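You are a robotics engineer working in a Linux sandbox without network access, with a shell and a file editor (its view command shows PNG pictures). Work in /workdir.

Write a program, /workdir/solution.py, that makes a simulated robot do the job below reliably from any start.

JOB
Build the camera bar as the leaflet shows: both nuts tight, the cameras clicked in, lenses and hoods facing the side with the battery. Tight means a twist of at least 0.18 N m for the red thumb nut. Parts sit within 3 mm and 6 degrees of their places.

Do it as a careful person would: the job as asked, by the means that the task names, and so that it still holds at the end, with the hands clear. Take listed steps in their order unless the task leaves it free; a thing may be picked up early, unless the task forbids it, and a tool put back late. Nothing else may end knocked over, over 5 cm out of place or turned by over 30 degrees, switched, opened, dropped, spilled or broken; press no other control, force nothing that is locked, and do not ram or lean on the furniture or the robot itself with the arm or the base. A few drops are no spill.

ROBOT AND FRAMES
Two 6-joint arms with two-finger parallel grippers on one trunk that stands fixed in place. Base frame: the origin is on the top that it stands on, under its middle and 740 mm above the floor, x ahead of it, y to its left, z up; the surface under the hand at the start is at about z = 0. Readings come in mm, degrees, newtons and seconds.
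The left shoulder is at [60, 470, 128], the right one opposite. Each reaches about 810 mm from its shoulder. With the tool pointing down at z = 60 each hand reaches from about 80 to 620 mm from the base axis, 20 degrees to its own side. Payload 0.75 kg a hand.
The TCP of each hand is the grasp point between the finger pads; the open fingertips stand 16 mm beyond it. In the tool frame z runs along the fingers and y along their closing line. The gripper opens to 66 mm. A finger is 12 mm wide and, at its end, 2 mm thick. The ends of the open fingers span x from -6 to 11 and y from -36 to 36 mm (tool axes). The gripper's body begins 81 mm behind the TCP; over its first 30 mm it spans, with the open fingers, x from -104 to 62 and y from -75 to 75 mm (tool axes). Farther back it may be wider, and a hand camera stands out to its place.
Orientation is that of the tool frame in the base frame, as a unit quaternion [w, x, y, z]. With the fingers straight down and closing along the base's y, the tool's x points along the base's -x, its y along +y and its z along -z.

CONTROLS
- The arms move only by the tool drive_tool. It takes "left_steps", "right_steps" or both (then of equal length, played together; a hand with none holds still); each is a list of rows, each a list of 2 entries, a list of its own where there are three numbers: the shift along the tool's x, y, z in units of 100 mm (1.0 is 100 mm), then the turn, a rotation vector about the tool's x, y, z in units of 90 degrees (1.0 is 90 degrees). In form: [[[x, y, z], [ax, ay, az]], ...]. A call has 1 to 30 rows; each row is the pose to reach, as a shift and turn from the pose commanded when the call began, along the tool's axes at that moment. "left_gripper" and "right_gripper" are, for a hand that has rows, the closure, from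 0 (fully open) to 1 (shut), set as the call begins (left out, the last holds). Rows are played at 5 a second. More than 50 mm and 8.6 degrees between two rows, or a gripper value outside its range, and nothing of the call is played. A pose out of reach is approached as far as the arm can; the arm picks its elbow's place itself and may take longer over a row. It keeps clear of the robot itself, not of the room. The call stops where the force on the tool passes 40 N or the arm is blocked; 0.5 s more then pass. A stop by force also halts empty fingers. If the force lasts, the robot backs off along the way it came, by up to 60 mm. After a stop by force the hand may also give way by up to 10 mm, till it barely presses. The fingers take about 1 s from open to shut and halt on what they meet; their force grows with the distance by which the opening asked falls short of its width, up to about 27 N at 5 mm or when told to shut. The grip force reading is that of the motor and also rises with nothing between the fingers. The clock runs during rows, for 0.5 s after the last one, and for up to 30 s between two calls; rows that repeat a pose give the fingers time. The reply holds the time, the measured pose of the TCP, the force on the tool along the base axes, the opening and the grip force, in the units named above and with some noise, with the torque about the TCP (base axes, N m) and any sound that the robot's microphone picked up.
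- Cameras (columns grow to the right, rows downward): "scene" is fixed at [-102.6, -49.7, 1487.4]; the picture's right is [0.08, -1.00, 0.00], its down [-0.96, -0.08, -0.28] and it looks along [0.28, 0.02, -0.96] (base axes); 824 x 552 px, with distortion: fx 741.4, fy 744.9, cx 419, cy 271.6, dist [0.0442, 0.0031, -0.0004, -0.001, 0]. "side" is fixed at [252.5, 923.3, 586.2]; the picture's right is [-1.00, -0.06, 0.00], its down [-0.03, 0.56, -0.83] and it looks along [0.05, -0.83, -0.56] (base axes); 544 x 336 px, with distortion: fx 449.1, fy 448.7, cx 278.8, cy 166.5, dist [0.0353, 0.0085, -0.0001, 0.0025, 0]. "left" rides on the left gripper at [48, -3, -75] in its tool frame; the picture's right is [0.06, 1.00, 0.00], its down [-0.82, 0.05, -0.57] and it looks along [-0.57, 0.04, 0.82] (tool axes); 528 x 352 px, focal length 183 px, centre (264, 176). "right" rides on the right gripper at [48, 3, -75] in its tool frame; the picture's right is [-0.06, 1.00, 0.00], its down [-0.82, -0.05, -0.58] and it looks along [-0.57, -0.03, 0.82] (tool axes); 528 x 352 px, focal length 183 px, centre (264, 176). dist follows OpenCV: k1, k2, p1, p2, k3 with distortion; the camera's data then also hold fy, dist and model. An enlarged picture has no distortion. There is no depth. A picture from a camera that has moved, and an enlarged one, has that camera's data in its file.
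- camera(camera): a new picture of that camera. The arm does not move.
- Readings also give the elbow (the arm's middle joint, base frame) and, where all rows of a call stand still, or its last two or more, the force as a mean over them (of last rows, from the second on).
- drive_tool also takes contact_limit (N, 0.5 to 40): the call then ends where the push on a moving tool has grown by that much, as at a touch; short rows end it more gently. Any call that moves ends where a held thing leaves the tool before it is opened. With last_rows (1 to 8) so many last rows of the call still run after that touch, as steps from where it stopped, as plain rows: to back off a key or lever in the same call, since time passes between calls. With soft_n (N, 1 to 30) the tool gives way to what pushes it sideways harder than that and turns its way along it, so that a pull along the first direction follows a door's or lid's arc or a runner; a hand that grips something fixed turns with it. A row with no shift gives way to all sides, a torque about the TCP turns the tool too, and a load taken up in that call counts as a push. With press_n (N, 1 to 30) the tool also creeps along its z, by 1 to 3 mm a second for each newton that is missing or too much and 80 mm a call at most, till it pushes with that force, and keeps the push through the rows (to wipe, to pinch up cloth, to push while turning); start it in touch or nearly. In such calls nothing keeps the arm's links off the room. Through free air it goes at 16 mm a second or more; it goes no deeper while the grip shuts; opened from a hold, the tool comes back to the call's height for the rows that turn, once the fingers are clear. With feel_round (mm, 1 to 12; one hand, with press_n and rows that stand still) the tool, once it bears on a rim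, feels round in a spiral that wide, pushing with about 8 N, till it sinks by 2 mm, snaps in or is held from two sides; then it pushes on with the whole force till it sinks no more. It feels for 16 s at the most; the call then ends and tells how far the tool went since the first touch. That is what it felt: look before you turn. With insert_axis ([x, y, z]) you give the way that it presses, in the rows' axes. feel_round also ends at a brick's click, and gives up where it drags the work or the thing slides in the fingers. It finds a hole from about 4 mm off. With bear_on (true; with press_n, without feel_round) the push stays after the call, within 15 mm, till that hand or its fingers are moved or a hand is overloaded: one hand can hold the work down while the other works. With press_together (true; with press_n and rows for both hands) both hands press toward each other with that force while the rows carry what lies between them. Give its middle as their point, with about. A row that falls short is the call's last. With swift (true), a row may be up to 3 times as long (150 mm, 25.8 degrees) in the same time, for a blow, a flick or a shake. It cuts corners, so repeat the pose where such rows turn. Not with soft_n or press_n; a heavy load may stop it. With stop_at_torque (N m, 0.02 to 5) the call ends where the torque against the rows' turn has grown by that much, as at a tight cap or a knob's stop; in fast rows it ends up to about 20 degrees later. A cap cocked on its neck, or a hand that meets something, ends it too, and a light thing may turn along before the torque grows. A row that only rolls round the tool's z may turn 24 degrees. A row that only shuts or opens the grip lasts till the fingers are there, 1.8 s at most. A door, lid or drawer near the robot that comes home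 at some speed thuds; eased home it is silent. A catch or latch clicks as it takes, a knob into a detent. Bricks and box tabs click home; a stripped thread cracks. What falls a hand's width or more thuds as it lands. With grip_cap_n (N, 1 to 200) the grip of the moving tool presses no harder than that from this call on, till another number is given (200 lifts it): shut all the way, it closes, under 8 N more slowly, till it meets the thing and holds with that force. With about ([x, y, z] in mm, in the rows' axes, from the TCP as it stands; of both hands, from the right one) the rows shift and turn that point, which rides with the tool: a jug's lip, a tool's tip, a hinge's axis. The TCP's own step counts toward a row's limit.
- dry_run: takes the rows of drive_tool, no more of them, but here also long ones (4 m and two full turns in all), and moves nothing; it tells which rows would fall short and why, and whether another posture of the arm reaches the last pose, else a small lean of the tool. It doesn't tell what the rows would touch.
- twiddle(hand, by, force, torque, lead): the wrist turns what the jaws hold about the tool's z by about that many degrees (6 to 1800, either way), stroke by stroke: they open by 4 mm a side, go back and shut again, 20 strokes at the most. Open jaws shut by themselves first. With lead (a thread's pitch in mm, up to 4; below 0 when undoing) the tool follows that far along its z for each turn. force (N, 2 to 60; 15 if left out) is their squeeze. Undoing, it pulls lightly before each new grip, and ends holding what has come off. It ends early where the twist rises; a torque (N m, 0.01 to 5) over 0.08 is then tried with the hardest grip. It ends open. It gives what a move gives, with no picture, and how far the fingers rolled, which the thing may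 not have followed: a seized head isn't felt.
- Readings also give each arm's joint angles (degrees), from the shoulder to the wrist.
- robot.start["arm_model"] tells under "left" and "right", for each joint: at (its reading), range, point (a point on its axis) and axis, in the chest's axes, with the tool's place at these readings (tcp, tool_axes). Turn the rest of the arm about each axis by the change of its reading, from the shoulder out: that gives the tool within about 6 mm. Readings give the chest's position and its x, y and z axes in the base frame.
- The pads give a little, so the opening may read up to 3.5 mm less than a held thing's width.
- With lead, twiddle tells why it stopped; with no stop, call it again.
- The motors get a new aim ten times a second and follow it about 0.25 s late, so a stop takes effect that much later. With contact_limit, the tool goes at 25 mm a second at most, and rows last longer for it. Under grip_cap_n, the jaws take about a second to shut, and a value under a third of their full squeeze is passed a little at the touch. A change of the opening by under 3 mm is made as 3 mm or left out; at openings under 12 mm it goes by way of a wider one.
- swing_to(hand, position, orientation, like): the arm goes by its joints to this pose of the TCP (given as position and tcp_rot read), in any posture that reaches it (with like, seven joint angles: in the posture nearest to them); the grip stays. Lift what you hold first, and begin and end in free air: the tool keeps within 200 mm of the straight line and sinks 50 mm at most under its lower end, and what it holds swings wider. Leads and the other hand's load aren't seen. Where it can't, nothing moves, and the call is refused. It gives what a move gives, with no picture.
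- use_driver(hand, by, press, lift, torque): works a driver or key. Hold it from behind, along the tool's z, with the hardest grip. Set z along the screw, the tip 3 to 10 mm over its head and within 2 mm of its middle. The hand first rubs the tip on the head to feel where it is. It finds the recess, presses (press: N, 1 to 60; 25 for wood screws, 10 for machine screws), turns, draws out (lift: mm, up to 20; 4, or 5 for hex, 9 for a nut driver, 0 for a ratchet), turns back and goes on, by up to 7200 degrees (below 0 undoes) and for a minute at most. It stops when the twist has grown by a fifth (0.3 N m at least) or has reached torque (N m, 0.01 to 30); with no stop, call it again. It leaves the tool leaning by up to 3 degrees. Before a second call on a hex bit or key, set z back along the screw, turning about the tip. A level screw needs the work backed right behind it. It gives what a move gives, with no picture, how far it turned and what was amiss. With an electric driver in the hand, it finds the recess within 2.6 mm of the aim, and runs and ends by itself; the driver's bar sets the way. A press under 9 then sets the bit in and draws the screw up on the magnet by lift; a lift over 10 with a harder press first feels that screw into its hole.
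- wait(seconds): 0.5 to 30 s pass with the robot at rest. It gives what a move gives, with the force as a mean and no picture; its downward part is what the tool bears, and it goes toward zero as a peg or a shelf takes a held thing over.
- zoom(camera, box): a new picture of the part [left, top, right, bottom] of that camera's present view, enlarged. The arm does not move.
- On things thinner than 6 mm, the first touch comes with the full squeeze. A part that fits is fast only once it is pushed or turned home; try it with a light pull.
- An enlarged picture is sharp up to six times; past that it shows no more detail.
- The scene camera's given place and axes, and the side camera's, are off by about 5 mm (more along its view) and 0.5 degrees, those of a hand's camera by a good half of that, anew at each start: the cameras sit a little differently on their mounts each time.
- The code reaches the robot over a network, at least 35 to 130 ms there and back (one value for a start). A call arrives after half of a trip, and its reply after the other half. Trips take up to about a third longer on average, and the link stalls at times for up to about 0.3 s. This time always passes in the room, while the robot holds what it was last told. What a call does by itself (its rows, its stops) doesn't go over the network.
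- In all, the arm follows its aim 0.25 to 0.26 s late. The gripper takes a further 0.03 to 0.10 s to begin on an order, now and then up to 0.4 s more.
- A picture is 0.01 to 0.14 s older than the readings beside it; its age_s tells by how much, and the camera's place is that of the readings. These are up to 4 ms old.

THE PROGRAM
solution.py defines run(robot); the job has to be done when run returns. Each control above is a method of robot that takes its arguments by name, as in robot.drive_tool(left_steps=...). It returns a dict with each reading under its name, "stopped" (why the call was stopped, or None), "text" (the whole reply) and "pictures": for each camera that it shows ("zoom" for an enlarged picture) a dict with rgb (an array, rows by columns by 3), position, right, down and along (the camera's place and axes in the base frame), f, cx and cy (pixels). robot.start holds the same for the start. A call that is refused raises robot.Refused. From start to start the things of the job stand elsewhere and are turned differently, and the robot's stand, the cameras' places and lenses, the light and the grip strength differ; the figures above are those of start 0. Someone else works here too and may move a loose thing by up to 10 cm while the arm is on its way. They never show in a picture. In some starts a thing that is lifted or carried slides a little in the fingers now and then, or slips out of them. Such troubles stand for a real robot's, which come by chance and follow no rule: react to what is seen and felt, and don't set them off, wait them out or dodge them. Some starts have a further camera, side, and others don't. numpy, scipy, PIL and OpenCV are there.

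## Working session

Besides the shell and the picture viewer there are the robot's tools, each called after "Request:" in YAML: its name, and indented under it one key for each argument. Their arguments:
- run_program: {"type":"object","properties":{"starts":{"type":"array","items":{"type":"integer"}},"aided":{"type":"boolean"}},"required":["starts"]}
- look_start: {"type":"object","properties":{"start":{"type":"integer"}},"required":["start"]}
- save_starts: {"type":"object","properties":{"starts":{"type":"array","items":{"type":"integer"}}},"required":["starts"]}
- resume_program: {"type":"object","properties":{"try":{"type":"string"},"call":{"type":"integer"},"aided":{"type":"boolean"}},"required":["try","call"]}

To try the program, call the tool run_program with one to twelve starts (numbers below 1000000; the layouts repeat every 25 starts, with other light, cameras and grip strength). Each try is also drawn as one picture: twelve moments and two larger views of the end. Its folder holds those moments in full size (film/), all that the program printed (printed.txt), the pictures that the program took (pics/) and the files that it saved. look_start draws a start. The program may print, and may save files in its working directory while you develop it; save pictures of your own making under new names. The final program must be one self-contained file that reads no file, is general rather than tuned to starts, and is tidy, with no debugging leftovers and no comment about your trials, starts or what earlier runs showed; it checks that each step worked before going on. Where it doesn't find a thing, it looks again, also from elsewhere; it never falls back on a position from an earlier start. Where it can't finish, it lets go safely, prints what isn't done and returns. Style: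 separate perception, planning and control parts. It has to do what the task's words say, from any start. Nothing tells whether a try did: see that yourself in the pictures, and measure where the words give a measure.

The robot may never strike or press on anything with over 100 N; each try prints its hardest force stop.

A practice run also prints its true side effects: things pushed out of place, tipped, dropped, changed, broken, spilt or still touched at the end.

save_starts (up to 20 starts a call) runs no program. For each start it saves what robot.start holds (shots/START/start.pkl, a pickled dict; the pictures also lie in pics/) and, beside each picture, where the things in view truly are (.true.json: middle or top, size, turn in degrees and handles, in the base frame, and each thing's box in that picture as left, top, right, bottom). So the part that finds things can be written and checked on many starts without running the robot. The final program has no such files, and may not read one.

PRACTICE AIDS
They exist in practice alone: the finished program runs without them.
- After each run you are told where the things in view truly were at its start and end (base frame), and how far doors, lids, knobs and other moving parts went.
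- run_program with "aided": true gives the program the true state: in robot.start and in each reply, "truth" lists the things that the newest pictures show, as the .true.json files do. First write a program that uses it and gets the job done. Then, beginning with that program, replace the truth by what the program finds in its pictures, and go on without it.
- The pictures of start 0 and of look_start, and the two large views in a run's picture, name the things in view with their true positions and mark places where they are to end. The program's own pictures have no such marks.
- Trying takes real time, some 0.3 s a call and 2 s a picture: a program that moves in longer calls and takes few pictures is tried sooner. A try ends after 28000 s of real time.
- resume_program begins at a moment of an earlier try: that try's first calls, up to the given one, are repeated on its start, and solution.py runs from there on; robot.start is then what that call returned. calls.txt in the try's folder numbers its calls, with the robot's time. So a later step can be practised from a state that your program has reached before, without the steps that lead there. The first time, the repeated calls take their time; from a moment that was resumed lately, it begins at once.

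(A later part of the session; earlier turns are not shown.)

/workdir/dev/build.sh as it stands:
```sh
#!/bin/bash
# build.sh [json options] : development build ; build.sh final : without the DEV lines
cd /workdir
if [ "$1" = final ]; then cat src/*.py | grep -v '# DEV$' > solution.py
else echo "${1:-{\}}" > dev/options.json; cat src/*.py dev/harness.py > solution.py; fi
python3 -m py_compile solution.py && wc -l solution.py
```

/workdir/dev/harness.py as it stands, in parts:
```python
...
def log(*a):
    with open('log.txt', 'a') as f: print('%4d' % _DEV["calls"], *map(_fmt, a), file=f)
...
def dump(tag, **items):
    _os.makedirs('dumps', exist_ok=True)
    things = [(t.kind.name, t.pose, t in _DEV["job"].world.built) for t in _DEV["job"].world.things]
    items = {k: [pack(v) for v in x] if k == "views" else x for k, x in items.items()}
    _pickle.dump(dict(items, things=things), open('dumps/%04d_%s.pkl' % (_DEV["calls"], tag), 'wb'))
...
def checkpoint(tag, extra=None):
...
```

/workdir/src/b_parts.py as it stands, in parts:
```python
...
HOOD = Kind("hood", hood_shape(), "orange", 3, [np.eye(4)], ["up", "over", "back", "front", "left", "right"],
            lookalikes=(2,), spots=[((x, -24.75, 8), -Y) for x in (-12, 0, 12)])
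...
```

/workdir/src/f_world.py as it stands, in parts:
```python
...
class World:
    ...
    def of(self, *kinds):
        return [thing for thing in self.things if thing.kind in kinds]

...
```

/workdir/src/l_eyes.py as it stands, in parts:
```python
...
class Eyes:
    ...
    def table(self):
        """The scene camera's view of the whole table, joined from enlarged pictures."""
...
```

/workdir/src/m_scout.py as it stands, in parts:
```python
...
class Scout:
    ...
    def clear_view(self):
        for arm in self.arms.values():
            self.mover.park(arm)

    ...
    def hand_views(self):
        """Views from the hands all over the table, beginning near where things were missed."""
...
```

```bash
cd /workdir && cat > dev/t47.py <<'EOF'
import numpy as np, glob, re, sys
np.set_printoptions(precision=2, suppress=True, linewidth=200)
def vec(l): return np.array([float(x) for x in re.findall(r'\[([^\]]*)\]',l)[-1].split()])
for b in sys.argv[1:]:
    grip=[];turned=[];nset=[];first=[];back=[];landed=0;calls=[]
    for f in sorted(glob.glob('/workdir/runs/%s_*/log.txt'%b)):
        L=open(f).read().split('\n'); run=[]
        for l in L:
            if ' settle [' in l: run.append(vec(l)); continue
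            if '  grip ' in l: grip.append(vec(l)); first.append(run[0]) if run else 0
            if '  turned ' in l and run: turned.append(np.r_[run[-1][:3],len(run),vec(l.split(']')[0]+']')[:3]])
            if 'drawn back' in l: back.append(vec(l))
            landed+= ' landed ' in l
            run=[]
    grip,turned,first,back=map(np.array,(grip,turned,first,back))
    print(b,'first settle at pick',first[:,:3].mean(0),first[:,:3].std(0),'| at grip',grip[:,:3].mean(0),grip[:,:3].std(0),'| back',back[:,:3].mean(0),back[:,:3].std(0),'landed',landed)
    print('   nut',len(turned),turned.mean(0),turned.std(0),np.percentile(turned[:,6],[0.5,5,50,95,99.5]))
EOF
python3 dev/t47.py 051 059 061; grep -n "stroke\|turned" runs/061_start418/log.txt | head -30 | cut -c1-130
```

```text
051 first settle at pick [-0.24 -0.03 -1.13] [0.92 0.93 1.35] | at grip [ 0.02  0.01 -0.13] [0.73 0.72 0.99] | back [-0.14 -0.04 -0.87] [0.88 0.75 2.68] landed 231
   nut 134 [ 0.07  0.09  0.09  1.78 -0.36 -0.01 -0.13] [0.5  0.49 1.32 0.83 0.8  0.65 1.51] [-3.69 -2.5  -0.19  2.4   4.06]
059 first settle at pick [-0.34  0.03 -1.35] [1.08 1.02 2.13] | at grip [ 0.02 -0.05 -0.08] [0.69 0.68 0.84] | back [-0.08 -0.06 -0.75] [0.85 0.81 2.89] landed 321
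   nut 147 [-0.08  0.03 -0.07  1.84 -0.23 -0.02 -0.06] [0.48 0.57 1.28 0.82 0.77 0.65 1.56] [-4.21 -2.24 -0.02  2.12  6.69]
061 first settle at pick [-0.23  0.05 -1.08] [1.08 0.96 1.59] | at grip [ 0.01 -0.01  0.02] [0.68 0.75 0.89] | back [-0.05 -0.01  0.4 ] [0.82 0.8  1.73] landed 340
   nut 149 [-0.06  0.06 -0.21  2.01 -0.49 -0.05  0.73] [0.51 0.6  1.2  0.79 0.68 0.6  1.63] [-2.66 -1.5   0.53  3.77  6.45]
295: 311   stroke left 33 [-58.47 44.8 36.33 0 92.72 -160]
301: 320   turned 23.80 [-0.14 -0.02 3.39 -2.82 3.19 39.99] None
305: 330   turned 23.60 [-0.5 -1 2.74 -2.82 3.56 39.72] None
308: 338   turned 23.60 [-1.06 -0.43 5.43 -2.48 3.55 39.88] None
312: 348   turned 23.50 [-1.32 -0.49 -1.32 -2.05 3.73 39.79] None
314: 355   turned 23.60 [-1.26 -0.18 0.44 -2.29 3.48 39.77] None
318: 365   turned 23.60 [-2.18 0.18 1.99 -1.59 3.77 39.88] None
320: 372   turned 24.30 [-0.57 -0.03 4.71 -2.15 3.58 40.24] None
348: 394   stroke right 33 [56.05 41.28 42.6 0.08 95.97 -160]
357: 406   turned 23.00 [2.07 0.12 -3.1 0.07 -0.39 -12.55] stopped in row 4 (right hand): the torque grew by the amount asked; the
406: 461   stroke left 33 [-69.62 43.7 38.32 0.04 95.82 -160]
412: 471   turned 24.60 [-0.47 -0.21 2.28 -0.58 1.45 40.37] None
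415: 479   turned 24.80 [-0.13 0.16 2.72 -0.6 1.3 40.38] None
418: 487   turned 24.80 [0.24 0.12 -0.24 -0.28 1.35 40.24] None
422: 497   turned 24.90 [-0.06 1.19 -0.5 -0.28 1.28 40.14] None
426: 506   turned 24.00 [0.84 -0.26 2.41 -0.72 1.39 40.56] None
429: 514   turned 23.10 [0.47 0.21 0.27 -0.56 1.4 40.65] None
432: 521   turned 23.20 [-0.61 1.22 2.36 -1.19 3.52 106.44] stopped in row 7 (left hand): the torque grew by the amount asked; the
```

```bash
cd /workdir && cat src/e_survey.py; dev/build.sh '{"stop":"upright"}'
```

```text
# ======================================================================================
# PERCEPTION: finding things anywhere on the table
# ======================================================================================

def joined(tiles):
    """One picture from enlarged pictures of a camera that has not moved."""
    focal = tiles[0]["f"]
    corners = np.array([(np.array([(0, 0), tile["rgb"].shape[1::-1]]) - (tile["cx"], tile["cy"])) * focal / tile["f"]
                        for tile in tiles])
    low = corners[:, 0].min(axis=0)
    size = tuple(np.ceil(corners[:, 1].max(axis=0) - low).astype(int))
    total = np.zeros(size[::-1] + (4,), np.float32)
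    for tile, corner in zip(tiles, corners[:, 0]):
        scale = focal / tile["f"]
        ramp = np.minimum.outer(*(np.minimum(np.arange(n), np.arange(n)[::-1]) for n in tile["rgb"].shape[:2]))
        layers = (np.dstack([tile["rgb"], np.ones(ramp.shape)]) * ramp[..., None]).astype(np.float32)
        total += cv2.warpAffine(layers, np.column_stack([np.eye(2) * scale, corner - low + (scale - 1) / 2]), size)
    return dict(tiles[0], rgb=total[..., :3] / np.maximum(total[..., 3:], 1e-6), cx=-low[0], cy=-low[1])


def table_grid(step, z=0.0):
    """Points all over the table's top, or over it."""
    x, y = np.meshgrid(np.arange(-30, 730, step), np.arange(-660, 660, step), indexing="ij")
    return np.dstack([x, y, np.full(x.shape, z)])


class Plan:
    """What a view shows on one level, as if seen from straight above."""

    def __init__(self, view, step, z):
        self.points = table_grid(step, z)
        self.pixels, depth = view.project(self.points)
        self.known = view.inside(self.pixels) & (depth > 0)
        self.image = view.sample(self.pixels, cv2.GaussianBlur(view.image, (0, 0), 0.3 * step))


class Survey:
    """Finds things in one view by their outlines and colours; the wooden top tells what is grey in its light.

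    With effort 0 it expects them to lie as usual, with 1 in any way and also on the foot, with 2 askew as well.
    level_at tells what a thing would lie on at a point, and doubt_at what to take off a kind's mark there.
    """

    WOOD, DAYLIGHT = np.array([0.15, -0.44, 0.0]), np.array([-0.6, 0.8])
    ABOVE = View({"rgb": np.zeros((400, 400, 3)), "f": 1e4, "cx": 200, "cy": 200,
                  "right": X, "down": -Y, "along": -Z, "position": (0, 0, 1e4)})

    def __init__(self, view, level_at, doubt_at, effort=0):
        self.view, self.level_at, self.doubt_at, self.effort = copy.copy(view), level_at, doubt_at, effort
        self.plain, self.free, self.taken, self.marks = view, view.unblocked(2).astype(np.float32), [], {}
        plan = Plan(view, 10.0, 0.0)
        top = tints(plan.image[plan.known])
        top = top[top[:, 2] > 3.0]
        if len(top) < 50:
            raise Mishap("the table is not in view")
        self.grey = np.median(top[top[:, 1] < np.percentile(top[:, 1], 35)], axis=0) - self.WOOD

    def take(self, kind, pose):
        """Leaves what this thing covers out of further searches."""
        if any(other is kind and at is pose for other, at in self.taken):
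            return
        self.taken.append((kind, pose))
        if kind is not TRAY:
            self.view.blockers = self.view.blockers + [(kind.shape, pose)]
        if kind is not TRAY and not (kind is FOOT and self.effort):
            self.free[self.view.silhouette(kind.shape, pose, 2)] = 0

    def likeness(self, image, kind):
        """How well each pixel has a kind's hue, and its lightness."""
        red, blue, spread, _ = COLOURS[kind.colour]
        tint = tints(image) - self.grey
        off = tint[..., :2] - (red, blue)
        if red == 0:
            off -= np.clip(off @ self.DAYLIGHT, 0, 0.2)[..., None] * self.DAYLIGHT
        hue = np.exp(-0.5 * (off ** 2).sum(axis=-1) / spread ** 2)
        return hue.astype(np.float32), tint[..., 2].astype(np.float32)

    def candidates(self, kind, rest, count):
        """The poses at which the top of a kind that lies in some way suits the view best."""
        lying = kind.rests[rest]
        size = np.abs(lying[:3, :3]) @ kind.size
        outline = Contour(self.ABOVE, kind.shape, lying, spacing=np.clip(size[:2].max() / 10, 4, 14))
        points = apply(lying, outline.points)
        step, height = 2.0 if size.max() < 150 else 3.5, np.median(points[:, 2])
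        plan = Plan(self.view, step, height + 2)
        layers = np.pad(EdgeMap(plan.image, 1).layers[:, 1:-1, 1:-1], ((0, 0), (70, 70), (70, 70)))
        hue, light = self.likeness(plan.image, kind)
        colour = 0.8 * hue + np.float32({"white": 0.25, "metal": 0.25, "dark": -0.1}.get(kind.colour, 0)) * light
        rows, columns = hue.shape
        offsets = np.indices((2 * int(np.hypot(*size[:2]) / 2 / step) + 9,) * 2).transpose(1, 2, 0)
        offsets = (offsets - offsets.mean()) * step
        best, best_yaw = np.full(hue.shape, -1.0), np.zeros(hue.shape)
        period = 360 if kind is FOOT else 90 if abs(size[0] - size[1]) < 1 else 180
        for yaw in np.arange(0, period, np.clip(600 / size[:2].max(), 3, 15)):
            spin = turn(2, yaw)[:2, :2]
            normals = (outline.normal * (1, -1)) @ spin.T
            directions = np.round(np.arctan2(normals[:, 0], normals[:, 1]) * 8 / np.pi).astype(int) % 8
            total = np.zeros(hue.shape, np.float32)
            for (row, column), layer, weight in zip((points[:, :2] @ spin.T / step).round().astype(int) + 70,
                                                    directions, outline.weight / outline.weight.sum()):
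                total += np.float32(weight) * layers[layer, row:row + rows, column:column + columns]
            outside = (np.abs(offsets @ spin) - size[:2] / 2).max(axis=-1)
            within, ring = outside < -1, (outside > 1) & (outside < 4 * step)
            kernel = (within / within.sum() - ring / ring.sum()).astype(np.float32)
            total += cv2.filter2D(colour, -1, kernel)
            best_yaw[total > best] = yaw
            best = np.maximum(best, total)
        best = np.where(plan.known, (best + 0.3 * cv2.blur(hue, (9, 9))) * self.view.sample(plan.pixels, self.free), 0)
        found = []
        while len(found) < count and best.max() > 0.35:
            row, column = np.unravel_index(best.argmax(), best.shape)
            level = self.level_at(plan.points[row, column]) if kind in PARTS else 0.0
            x, y, _ = self.view.on_level(plan.pixels[row, column], level + height)
            found.append(kind.resting(rest, x, y, level, best_yaw[row, column]))
            cv2.circle(best, (int(column), int(row)), int(0.6 * size[:2].min() / step) + 5, 0.0, -1)
        return found

    def examine(self, kind, pose):
        """A mark for a kind near a pose (None if that place is hidden), and the pose that earns it."""
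        scale = np.linalg.norm(kind.size)
        view = self.view.around(apply(pose, kind.middle), 0.6 * scale + 30, 0.45 + scale / 400)
        if self.effort < 2:
            fit = Fit([view], kind.shape, pose, doubt_of(6, 6, 0.2, 0.05, 0.05, 6), reaches=(7, 4, 2.5))
        else:
            fit = Fit.anywhere(view, kind.shape, shift(z=5) @ pose, doubt_of(7, 7, 4, 12, 12, 10), count=4)
        free = self.view.sample(self.view.project(view.on_level(np.indices(view.size).T, 0.0))[0], self.free) > 0.9
        body = colour_bearer(kind, pose)
        whole = view.silhouette(body, fit.pose, -1)
        ring = view.silhouette(body, fit.pose, 9) & ~view.silhouette(body, fit.pose, 2) & free
        if (whole & free).sum() <= 0.4 * whole.sum() or not ring.any():
            return None, pose
        hue, light = self.likeness(view.image, kind)
        stands_out = np.median(light[whole & free]) - np.median(light[ring]) - COLOURS[kind.colour][3]
        hue, hue_around = hue[whole & free].mean(), hue[ring].mean()
        mark = fit.score * min(hue / 0.45, 1) * np.clip(1 + 1.5 * stands_out, 0, 1) + 0.3 * (hue - hue_around)
        return mark + {NUT: 0.2, TRAY: 0.2, UPRIGHT: 0.12 if self.effort else 0.18}.get(kind, 0.0), fit.pose

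    def marked(self, kind, count, rests):
        """Marks and poses for a kind that lies in one of these ways, the best first."""
        marked = []
        for rest in rests:
            for pose in self.candidates(kind, rest, count + 5):
                middle = apply(pose, kind.middle)
                turned = shift(*middle) @ turn(2, 180) @ shift(*-middle) @ pose
                marked += [self.examine(kind, guess) for guess in ([pose, turned] if kind in (FOOT, HOOD) else [pose])]
        marked = [(mark - self.doubt_at(kind, apply(pose, kind.middle)), pose)
                  for mark, pose in marked if mark is not None]
        return sorted(marked, key=lambda entry: -entry[0])

    def has_room(self, kind, pose):
        """Whether a thing could be there without being inside one that is known, or inside the leaflet's sheet."""
        rivals = [other.boxes.at(at) for other, at in self.taken if other in (PARTS if kind in PARTS else (FOOT, TRAY))]
        rivals += [other.boxes[:1].grown(-9).at(at) for other, at in self.taken if other is LEAFLET]
        return all(kind.boxes.at(pose).clearance(boxes) > (-3 if self.effort < 2 else -6) for boxes in rivals)

    def find(self, wanted, least):
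        """(kind, pose) pairs for up to so many things of each wanted kind that earn a least mark, best first."""
        found = []
        for bar, kind in itertools.product((0.92, least), wanted):
            missing = wanted[kind] - sum(other is kind for other, _ in found)
            if missing > 0 and kind not in self.marks:
                self.marks[kind] = self.marked(kind, missing, list(kind.rests)[:None if self.effort else kind.usual])
            for mark, pose in self.marks.get(kind, ()):
                if mark > bar and missing > 0 and self.has_room(kind, pose):
                    found.append((kind, pose))
                    log("  found", kind.name, round(mark, 2), apply(pose, kind.middle), pose[2, :3].round(1))  # DEV
                    self.take(kind, pose)
                    missing -= 1
        return found

    def right_edge(self):
        """How far to the right the wooden top reaches at least, up to the wall; zero if the view does not tell."""
        plan = Plan(self.view, 4.0, 0.0)
        seen = plan.known & (self.view.sample(plan.pixels, self.free) > 0.9)
        wood = seen & (np.linalg.norm((tints(plan.image) - self.grey - self.WOOD)[..., :2], axis=-1) < 0.17)
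        first = wood.argmax(axis=1)
        edges = -plan.points[0, first, 1]
        edges = edges[wood.any(axis=1) & seen[np.arange(len(first)), np.maximum(first - 3, 0)] & (edges > 550)]
        return np.percentile(edges, 25) if len(edges) > 25 else 0.0

    def leaflet(self):
        """The pose of the leaflet, which leans back and faces the robot from the far side of the table."""
        view = self.view.around(np.array([560.0, 0, 100]), 520, 2.8)
        fit = Fit.anywhere(view, LEAFLET.shape, shift(500), doubt_of(50, 70, 4, 0.3, 0.5, 2), count=8)
        log("  leaflet", fit.score, fit.pose[:3, 3])  # DEV
        if fit.score < 0.55:
            raise Mishap("the leaflet is not to be seen")
        self.take(LEAFLET, fit.pose)
        return fit.pose
3363 solution.py
```

Request:
save_starts:
  starts: [421]

```text
shots/421: start.pkl, pics/000_scene.true.json, pics/000_right.true.json, pics/000_left.true.json, pics/000_side.true.json
```

```bash
cd /workdir && cat > dev/t48.py <<'EOF'
import numpy as np, glob, re, sys
np.set_printoptions(precision=2, suppress=True, linewidth=200)
def vec(l): return np.array([float(x) for x in re.findall(r'\[([^\]]*)\]',l)[0].split()])
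for b in sys.argv[1:]:
    rows=[]
    for f in sorted(glob.glob('/workdir/runs/%s_*/log.txt'%b)):
        n=0
        for l in open(f):
            if ' settle [' in l: n+=1; continue
            if '  stroke ' in l: q=vec(l); u=np.radians(q[1]); out=59.55*np.cos(u)+300*np.sin(u)+300*np.sin(u+np.radians(q[2]))
            if '  turned ' in l: rows.append([out,vec(l)[2],float(l.split()[2]),n])
            n=0
    d=np.array(rows); print(b)
    for lo,hi in ((0,430),(430,480),(480,520),(520,600)):
        k=(d[:,0]>lo)&(d[:,0]<=hi)
        if k.any(): print('  ',lo,k.sum(),d[k].mean(0),d[k].std(0), d[k,1].min(), d[k,1].max())
EOF
python3 dev/t48.py '05[169]' 061; grep -A1 -E "^(36[6-9]|37[0-9]|380) " runs/061_start418/replies.txt | grep -o "^[0-9]* [a-z_]* {.*}\|left_position: [^|]*\|left_joint angles[^|]*\|left_wrist_force[^|]*\|left_width[^|]*" | paste - - - - - | cut -c1-250
```

```text
05[169]
   0 49 [415.48   0.03  23.56   1.29] [7.83 0.9  0.71 0.81] -1.81 1.56
   430 42 [469.09  -0.25  23.56   1.29] [3.63 1.13 0.64 0.88] -2.51 1.49
   480 181 [503.97  -0.32  23.42   1.5 ] [12.8   1.12  0.58  0.94] -2.67 2.38
   520 186 [543.33  -0.2   23.28   1.64] [8.12 2.03 0.48 1.12] -4.45 7.32
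061
   430 22 [471.54   0.34  23.21   1.59] [4.11 0.96 0.24 0.94] -1.41 2.33
   480 51 [496.63   0.17  23.16   1.61] [14.29  1.09  0.35  0.93] -2.63 3.12
   520 102 [540.55   1.11  23.5    1.78] [9.37 1.82 0.58 1.07] -3.19 6.9
366 drive_tool {'grip_cap_n': 200.0, 'left_gripper': 0.4545454545454546}	left_position: [357.8, -16.4, 149.0] 	left_wrist_force: [-1.4, 2.0, -2.2] 	left_width: 35.6 	left_joint angles: [58.5, 45.8, 0.0, 34.0, 0.0, 94.9, -161.5] 
367 drive_tool {}	left_position: [359.0, -16.1, 149.7] 	left_wrist_force: [-4.8, 7.9, -3.8] 	left_width: 35.6 	left_joint angles: [58.4, 45.7, 0.0, 33.9, -0.1, 94.8, 53.8] 
368 drive_tool {}	left_position: [359.7, -16.3, 148.5] 	left_wrist_force: [-1.8, 3.8, -1.3] 	left_width: 35.6 	left_joint angles: [58.4, 45.7, 0.0, 34.2, -0.1, 94.4, 158.8] 
369 drive_tool {}	left_position: [359.6, -16.1, 148.9] 	left_wrist_force: [3.1, -4.3, 0.7] 	left_width: 35.6 	left_joint angles: [58.4, 45.7, 0.0, 34.2, -0.1, 94.5, 158.8] 
370 drive_tool {'grip_cap_n': 13.0, 'left_gripper': 1.0}	left_position: [359.5, -16.2, 148.9] 	left_wrist_force: [0.9, -1.8, 0.4] 	left_width: 23.9 	left_joint angles: [58.4, 45.7, 0.0, 34.2, -0.1, 94.5, 158.8] 
371 drive_tool {'stop_at_torque': 0.12}	left_position: [358.5, -17.2, 149.7] 	left_wrist_force: [2.9, -6.4, 2.9] 	left_width: 23.8 	left_joint angles: [58.5, 45.4, 0.0, 34.6, 0.1, 94.1, -56.0] 
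372 drive_tool {'stop_at_torque': 0.12}	left_position: [359.2, -16.6, 151.5] 	left_wrist_force: [2.8, -3.8, 0.8] 	left_width: 24.3 	left_joint angles: [58.4, 45.5, 0.0, 34.0, -0.1, 94.6, -160.6] 
373 drive_tool {'grip_cap_n': 200.0, 'left_gripper': 0.4545454545454546}	left_position: [359.3, -16.5, 151.4] 	left_wrist_force: [0.1, -0.5, -0.1] 	left_width: 36.3 	left_joint angles: [58.4, 45.5, 0.0, 34.0, -0.1, 94.6, -160.5] 
374 drive_tool {}	left_position: [359.3, -16.0, 150.0] 	left_wrist_force: [-4.3, 6.4, -2.9] 	left_width: 36.3 	left_joint angles: [58.4, 45.5, 0.0, 34.3, -0.1, 94.5, 54.0] 
375 drive_tool {}	left_position: [359.5, -16.5, 150.7] 	left_wrist_force: [5.6, -8.5, 2.5] 	left_width: 36.3 	left_joint angles: [58.4, 45.5, 0.0, 34.3, -0.1, 94.4, 158.8] 
376 drive_tool {}	left_position: [360.0, -16.6, 155.4] 	left_wrist_force: [5.1, -7.3, 2.9] 	left_width: 36.3 	left_joint angles: [58.4, 45.5, 0.0, 33.4, -0.1, 94.9, 159.0] 
377 drive_tool {}	left_position: [360.4, -16.6, 150.4] 	left_wrist_force: [7.4, -13.1, 3.2] 	left_width: 36.3 	left_joint angles: [58.3, 44.8, 0.0, 35.7, -0.1, 93.1, 159.0] 
378 drive_tool {}	left_position: [359.7, -17.4, 149.2] 	left_wrist_force: [-3.8, 6.7, -1.1] 	left_width: 36.3 	left_joint angles: [58.4, 45.0, 0.0, 35.4, -0.1, 93.2, 158.9] 
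379 drive_tool {}	left_position: [360.0, -18.3, 152.0] 	left_wrist_force: [-4.8, 8.8, -4.0] 	left_width: 36.3 	left_joint angles: [58.4, 45.1, 0.0, 34.8, -0.1, 93.4, 158.9] 
380 drive_tool {'grip_cap_n': 13.0, 'left_gripper': 1.0}	left_position: [358.0, -20.0, 158.9] 	left_wrist_force: [-5.3, 9.5, -3.9] 	left_width: 0.0 	left_joint angles: [58.7, 45.0, 0.0, 33.7, 0.0, 94.1, 159.1] 
```

View /workdir/shots/421/pics/000_scene.png

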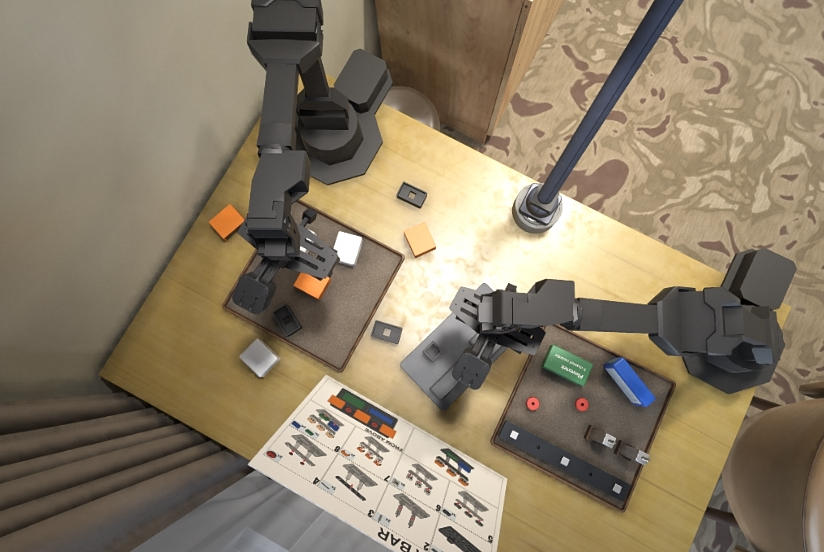

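```bash
cd /workdir && grep -n "def tints" -A12 src/c_vision.py; sed -n '/^class Lie/,$p' src/c_vision.py; cat > dev/s62.py <<'EOF'
def script(job, extra):
    _os.makedirs('dumps', exist_ok=True)
    job.scout.clear_view()
    views = [job.scout.eyes.table()]
    job.world.missed[HOOD] = np.array([177., -190, 14]); hood = min(job.world.of(HOOD), key=lambda t: np.linalg.norm(t.middle - (177, -190, 14)))
    dump('all', views=views)
    job.world.things.remove(hood)
    for view in itertools.islice(job.scout.hand_views(), 8): views.append(view)
    dump('hood', views=views); checkpoint('end')
EOF
dev/build.sh '{"fresh":"/workdir/dev/s62.py"}'
```

```text
354:def tints(image):
355-    """Redness, blueness and lightness on a logarithmic scale."""
356-    red, green, blue = np.moveaxis(np.log(image + 4.0), -1, 0)
357-    return np.stack([red - green, blue - green, (red + green + blue) / 3], axis=-1)
358-
359-
360-def colour_bearer(kind, pose):
361-    """The shape that shows a kind's colour; the sides of a standing upright only mirror what is round it."""
362-    return Shape().block((-10, -10, 99), (10, 10, 100)) if kind is UPRIGHT and pose[2, 2] > 0.9 else kind.shape
363-
364-
365-def coloured(view, kind, pose):
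366-    """Whether what a view shows within a kind's outline could be its colour."""
--
385:def tints_on_face(view, pose, points, normal, others):
386-    """The tints at those points of a face that a view shows from well in front, with nothing in their way."""
387-    points = apply(pose, points + normal)
388-    pixels, depth = view.project(points)
389-    facing = unit(view.pose[:3, 3] - points) @ (pose[:3, :3] @ normal) > 0.3
390-    return tints(view.sample(pixels))[facing & (depth > 0) & view.inside(pixels, 3) & ~view.hidden(points, others)]
391-
392-
393-def label_vote(view, pose, others):
394-    """1 if a view shows the label where a battery at a pose has it, -1 if it shows the blue body there, else 0."""
395-    label = tints_on_face(view, pose, BATTERY.spots[:, 0], Y, others)
396-    body = tints(view.image[view.silhouette(BATTERY.shape, pose, -1)])
397-    if len(label) < 2 or not len(body):
class Lie:
    """How a loose thing lies in some views: the fit of its shape, and whether that is flat on its level or askew.

    expected tells that it lies much as it was guessed to.
    """

    FLAT = doubt_of(4.0, 4.0, 0.6, 0.25, 0.25, 4.0)
    ASKEW = doubt_of(4.0, 4.0, 6.0, 10.0, 10.0, 6.0)

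    def __init__(self, views, kind, guess, flat, others):
        self.views, self.kind, self.others, self.flat, self.expected = views, kind, others, flat, True
        self.fit = Fit.closely(views, kind.shape, guess, self.FLAT if flat else self.ASKEW / 4, others)

    def reconsider(self, level):
        """Tries all ways in which the thing could lie there, and takes one that suits clearly better."""
        base = np.r_[apply(self.fit.pose, self.kind.middle)[:2], level]
        for flat, doubt in ((True, self.FLAT), (False, self.ASKEW)):
            starts = self.likely_ways(base, flat)[:14]
            rough = [Fit(self.views[:1], self.kind.shape, start, doubt, self.others, (7, 5, 3, 2)) for start in starts]
            fits = [Fit(self.views, self.kind.shape, starts[k], doubt, self.others, start=rough[k].pose)
                    for k in np.argsort([-fit.merit for fit in rough])[:5]]
            best = max(fits, key=lambda fit: fit.merit, default=self.fit)
            log("  reconsidered", flat, self.fit.score, self.fit.merit, best.score, best.merit, best.pose[2, :3])  # DEV
            if best.merit > self.fit.merit + (1.5 + 0.02 * best.seen) * (-1 if flat and not self.flat else 1):
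                self.fit, self.flat, self.expected = best, flat, False
        if self.kind in ENDS:
            end, length = ENDS[self.kind]
            fits = [Fit(self.views, self.kind.shape, pose, self.FLAT / 4, self.others)
                    for pose in (self.fit.pose, self.fit.pose @ shift(z=length) @ turn(0, 180))]
            ends = [Fit(self.views, end, fit.pose, self.FLAT / 25, (), (4, 2)) for fit in fits]
            merits = [fit.seen * (fit.score - 0.27) for fit in ends]
            log("  ends", fits[0].score, fits[1].score, *merits)  # DEV
            if fits[1].score > fits[0].score - 0.15 and merits[1] > merits[0] + 0.5:
                self.fit = fits[1]

    def convinces(self, familiar):
        """Whether the thing is there; as many a box suits some way to lie, a new one has to show its colour too."""
        view, kind, fit = self.views[-1], self.kind, self.fit
        if familiar and self.expected:
            return shows(view, kind, fit)
        return fit.score > (0.45 if kind is NUT else 0.6) and coloured(view, kind, fit.pose) and self.has_own_edges()

    def has_own_edges(self):
        """Whether the close view shows the thing's edges also where known things have none."""
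        view = self.views[-1]
        contour = Contour(view, self.kind.shape, self.fit.pose, self.others).search(view, 2)
        weight = contour.weight.copy()
        for shape, pose in self.others:
            known = Contour(view, shape, pose, spacing=6.0).pixels
            weight[np.linalg.norm(contour.pixels[:, None] - known, axis=-1).min(axis=1, initial=np.inf) < 8] = 0.0
        share = contour.match(view, self.fit.pose, 1.0)[1] @ weight / (weight.sum() + 2.0)
        log("   own edges", share, weight.sum())  # DEV
        return share > (0.3 if self.kind is NUT else 0.45)

    def likely_ways(self, base, flat):
        """For each way to lie and each half turn, the pose near a point that suits the wide view, the best first."""
        view, kind, random = self.views[0], self.kind, np.random.default_rng(0)
        edges, reach = EdgeMap(view.image, 3), min(10 + kind.size.max() / 7, 28)
        slides = np.array(list(itertools.product(*[np.arange(-reach, reach, 2.5)] * 2, (0,) if flat else (0, 12))))
        leans = [np.eye(4)] + [turn(axis, angle) for axis in (0, 1) for angle in (-22, 22, 45) if not flat]
        found = []
        for rest, lean, yaws in itertools.product(kind.rests, leans, np.arange(0, 360, 10).reshape(2, -1)):
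            tried = []
            for spin in (turn(2, yaw) @ lean @ LYING[rest] for yaw in yaws):
                pose = shift(*base + kind.height(spin) / 2 * Z) @ spin @ shift(*-kind.middle)
                contour = Contour(view, kind.shape, pose, self.others)
                some = random.permutation(len(contour.points))[:50]
                if len(some) > 5:
                    pixels = view.project(apply(pose, contour.points[some]) + slides[:, None])[0]
                    scores = edges.score(pixels, contour.normal[some], contour.weight[some])
                    tried.append((scores.max(), shift(*slides[scores.argmax()]) @ pose))
            found += sorted(tried, key=lambda entry: -entry[0])[:1]
        return [pose for _, pose in sorted(found, key=lambda entry: -entry[0])]


def fit_pinched(views, kind, guess, pinch, others):
    """The fit of a thing between the finger pads, where it can slide along them and turn about their closing line."""
    def fit_near(pose, slide, swing):
        lever = np.eye(6)
        lever[:3, 3:] = np.radians(np.cross(np.eye(3), pose[:3, 3] - pinch[:3, 3])).T
        doubt = lever @ doubt_in(pinch, slide, 0.8, slide, 0.7, swing, 0.7) @ lever.T
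        return Fit.closely(views, kind.shape, pose, doubt, others)

    fit = fit_near(guess, 2.0, 3.0)
    if fit.score > 0.64:
        return fit
    swung = [pinch @ turn(1, angle) @ inverse(pinch) @ guess for angle in (-36, -18, 0, 18, 36)]
    slid = max((fit_near(pose, 9.0, 7.0) for pose in swung), key=lambda fit: fit.merit)
    log("  slid?", fit.score, slid.score, slid.seen, twist_between(guess, slid.pose))  # DEV
    return slid if slid.score > max(fit.score + 0.08, 0.62) else fit


def tints(image):
    """Redness, blueness and lightness on a logarithmic scale."""
    red, green, blue = np.moveaxis(np.log(image + 4.0), -1, 0)
    return np.stack([red - green, blue - green, (red + green + blue) / 3], axis=-1)


def colour_bearer(kind, pose):
    """The shape that shows a kind's colour; the sides of a standing upright only mirror what is round it."""
    return Shape().block((-10, -10, 99), (10, 10, 100)) if kind is UPRIGHT and pose[2, 2] > 0.9 else kind.shape


def coloured(view, kind, pose):
    """Whether what a view shows within a kind's outline could be its colour."""
    tint, free = tints(view.image), view.unblocked(0)
    body = tint[view.silhouette(colour_bearer(kind, pose), pose, -2) & free]
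    ring = tint[view.silhouette(kind.shape, pose, 22) & ~view.silhouette(kind.shape, pose, 4) & free]
    if not len(body) or not len(ring):
        return False
    seen = np.median(body, axis=0) - Z * np.median(ring[:, 2])
    log("   colour", seen)  # DEV
    return all(low < value < high for value, (low, high) in zip(seen, CLOSE_COLOURS[kind.colour]))


def shows(view, kind, fit):
    """Whether a fit is good enough to be a thing of its kind; a knurled nut may be told by its redness instead."""
    if kind is not NUT or fit.score > 0.62:
        return fit.score > 0.5
    redness, body = tints(view.image)[..., 0], view.silhouette(kind.shape, fit.pose, -2) & view.unblocked(0)
    return fit.score > 0.2 and body.any() and (redness[body] > np.percentile(redness, 20) + 0.3).mean() > 0.7


def tints_on_face(view, pose, points, normal, others):
    """The tints at those points of a face that a view shows from well in front, with nothing in their way."""
    points = apply(pose, points + normal)
    pixels, depth = view.project(points)
    facing = unit(view.pose[:3, 3] - points) @ (pose[:3, :3] @ normal) > 0.3
    return tints(view.sample(pixels))[facing & (depth > 0) & view.inside(pixels, 3) & ~view.hidden(points, others)]


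def label_vote(view, pose, others):
    """1 if a view shows the label where a battery at a pose has it, -1 if it shows the blue body there, else 0."""
    label = tints_on_face(view, pose, BATTERY.spots[:, 0], Y, others)
    body = tints(view.image[view.silhouette(BATTERY.shape, pose, -1)])
    if len(label) < 2 or not len(body):
        return 0
    blue = np.r_[unit(COLOURS["blue"][:2]), 0.0]
    log("   label", np.percentile(body @ blue, 80) - label @ blue, label[:, 2] - np.percentile(body[:, 2], 20))  # DEV
    if np.median(label @ blue) > np.percentile(body @ blue, 80) - 0.25:
        return -1
    return int(np.median(label[:, 2]) > np.percentile(body[:, 2], 20) + 0.3)


def lens_vote(view, pose, others):
    """1 if a view shows a camera's lenses darker than nearly all round them, -1 if it shows none there, else 0."""
    circle, contrasts = np.array([turn(1, angle)[:3, 0] for angle in range(0, 360, 30)]), []
    for x, z, radius in LENSES:
        inner, outer = (tints_on_face(view, pose, (x, -14, z) + size * circle, -Y, others)[:, 2]
                        for size in (0.4 * radius, radius + 2.5))
        if min(len(inner), len(outer)) > 6:
            contrasts.append(np.percentile(outer, 30) - np.median(inner))
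    log("   lenses", np.array(contrasts)) if contrasts else None  # DEV
    return int(np.median(contrasts) > 0.33) - int(np.median(contrasts) < 0.17) if len(contrasts) > 1 else 0


def wall_votes(view, pose):
    """For each lookalike of a hood, 1 if the view shows its back wall, -1 if it shows the background there, else 0.

    The shade inside a hood is reddish too, but far darker than a wall.
    """
    tint, free, votes = tints(cv2.GaussianBlur(view.image, (0, 0), 1.0)), view.unblocked(2), np.zeros(2)
    inner, outer = ([view.silhouette(HOOD.shape, pose @ alike, grow) for alike in HOOD.lookalikes] for grow in (-3, 3))
    for k in (0, 1):
        wall, roof = inner[k] & ~outer[1 - k] & free, inner[0] & inner[1] & free
        beside = (cv2.dilate(wall.astype(np.uint8), np.ones((41, 41))) > 0) & ~outer[0] & ~outer[1] & free
        if min(wall.sum(), roof.sum(), beside.sum()) > 400:
            own, body = (np.median(tint[part, 0]) - np.median(tint[beside, 0]) for part in (wall, roof))
            shade = np.median(tint[roof, 2]) - np.median(tint[wall, 2])
            log("   wall", k, wall.sum(), own, body, shade)  # DEV
            votes[k] = (body > 0.15) * (int(own > 0.7 * body and shade < 1.5) - int(own < 0.35 * body))
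    return votes


def votes_in(view, kind, pose, others=()):
    """How well each of a kind's lookalikes suits a view."""
    if kind is HOOD:
        return wall_votes(view, pose)
    vote = {CAMERA: lens_vote, BATTERY: label_vote}.get(kind)
    return np.array([vote(view, pose @ alike, others) if vote else 0 for alike in kind.lookalikes], float)
3363 solution.py
```

Request:
run_program:
  starts: [421]

```text
start 421: the program ran to its end; ended at 296 s after 165 calls; force stops 0; side effects: none; picture: runs/063_start421/film.png
truly, at the start (base frame, mm): camera bar foot middle [330.0, -4.0, 20.0], turned 162.0 degrees; upright middle [362.0, 372.0, 67.0], turned -88.0 degrees; upright middle [364.0, 307.0, 67.0], turned -88.0 degrees; camera rail middle [437.0, 274.0, 15.0], turned -88.0 degrees; camera cradle middle [382.0, -158.0, 10.0], turned 102.0 degrees; sun hood middle [177.0, -190.0, 14.0], turned -127.0 degrees; camera cradle middle [458.0, -353.0, 14.0], turned -119.0 degrees; sun hood middle [365.0, -345.0, 18.0], turned -90.0 degrees; camera cradle middle [96.0, -252.0, 10.0], turned 92.0 degrees; sun hood middle [337.0, -569.0, 14.0], turned 161.0 degrees; bar battery middle [240.0, 316.0, 36.0], turned -26.0 degrees; green recorder middle [267.0, 199.0, 18.0], turned -88.0 degrees; red thumb nut middle [322.0, 260.0, 12.0], turned 48.0 degrees; red thumb nut middle [368.0, 172.0, 12.0], turned -88.0 degrees; bar camera middle [550.0, -363.0, 14.0], turned 166.0 degrees; bar camera middle [297.0, -420.0, 18.0], turned 1.0 degrees
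truly, at the end (base frame, mm): camera bar foot middle [330.0, -4.0, 20.0], turned 162.0 degrees; upright middle [362.0, 372.0, 67.0], turned -88.0 degrees; upright middle [364.0, 307.0, 67.0], turned -88.0 degrees; camera rail middle [437.0, 274.0, 15.0], turned -88.0 degrees; camera cradle middle [382.0, -158.0, 10.0], turned 102.0 degrees; sun hood middle [177.0, -190.0, 14.0], turned -127.0 degrees; camera cradle middle [458.0, -353.0, 14.0], turned -119.0 degrees; sun hood middle [365.0, -345.0, 18.0], turned -90.0 degrees; camera cradle middle [96.0, -252.0, 10.0], turned 92.0 degrees; sun hood middle [337.0, -569.0, 14.0], turned 161.0 degrees; bar battery middle [240.0, 316.0, 36.0], turned -26.0 degrees; green recorder middle [267.0, 199.0, 18.0], turned -88.0 degrees; red thumb nut middle [322.0, 260.0, 12.0], turned 48.0 degrees; red thumb nut middle [368.0, 172.0, 12.0], turned -88.0 degrees; bar camera middle [550.0, -363.0, 14.0], turned 166.0 degrees; bar camera middle [297.0, -420.0, 18.0], turned 1.0 degrees
```

```bash
cd /workdir; ls; ls dev | head -100; wc -l src/*.py; diff -r src dev/src_061 && echo same
```

```text
__pycache__
dev
pics
runs
shots
solution.py
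src
start0
a.txt
b.txt
bad1.pkl
bad2.pkl
build.sh
calib.pkl
calvals.pkl
data.py
e1.py
e2.py
e3.py
e4.py
e5.py
e6.py
ed.py
explib.py
final_053.py
harness.py
lagfit.py
landings.py
mis.sh
mont.py
off.py
options.json
parts0.py
plansim.py
replies.py
rows0.pkl
rows31.pkl
s1.py
s10.py
s2.py
s3.py
s4.py
s40.py
s41.py
s42.py
s5.py
s6.py
s60.py
s61.py
s62.py
s7.py
s8.py
s9.py
s_stretch.py
s_stretch2.py
show.sh
src_021
src_030
src_034
src_035
src_039
src_041
src_045
src_046
src_051
src_053
src_056
src_058
src_061
t1.py
t10.py
t11.py
t12.py
t13.py
t14.py
t15.py
t16.py
t17.py
t18.py
t19.py
t2.py
t20.py
t21.py
t22.py
t23.py
t24.py
t25.py
t26.py
t27.py
t28.py
t29.py
t3.py
t30.py
t31.py
t32.py
t33.py
t34.py
t35.py
t36.py
t37.py
t38.py
t39.py
t4.py
t40.py
t41.py
t42.py
t43.py
t44.py
   382 src/a_geometry.py
   224 src/b_parts.py
   441 src/c_vision.py
    74 src/d_calibration.py
   191 src/e_survey.py
   210 src/f_world.py
   332 src/g_planner.py
   130 src/h_vantage.py
   221 src/k_arm.py
   126 src/l_eyes.py
   313 src/m_scout.py
   511 src/n_skills.py
    81 src/z_job.py
  3236 total
same
```

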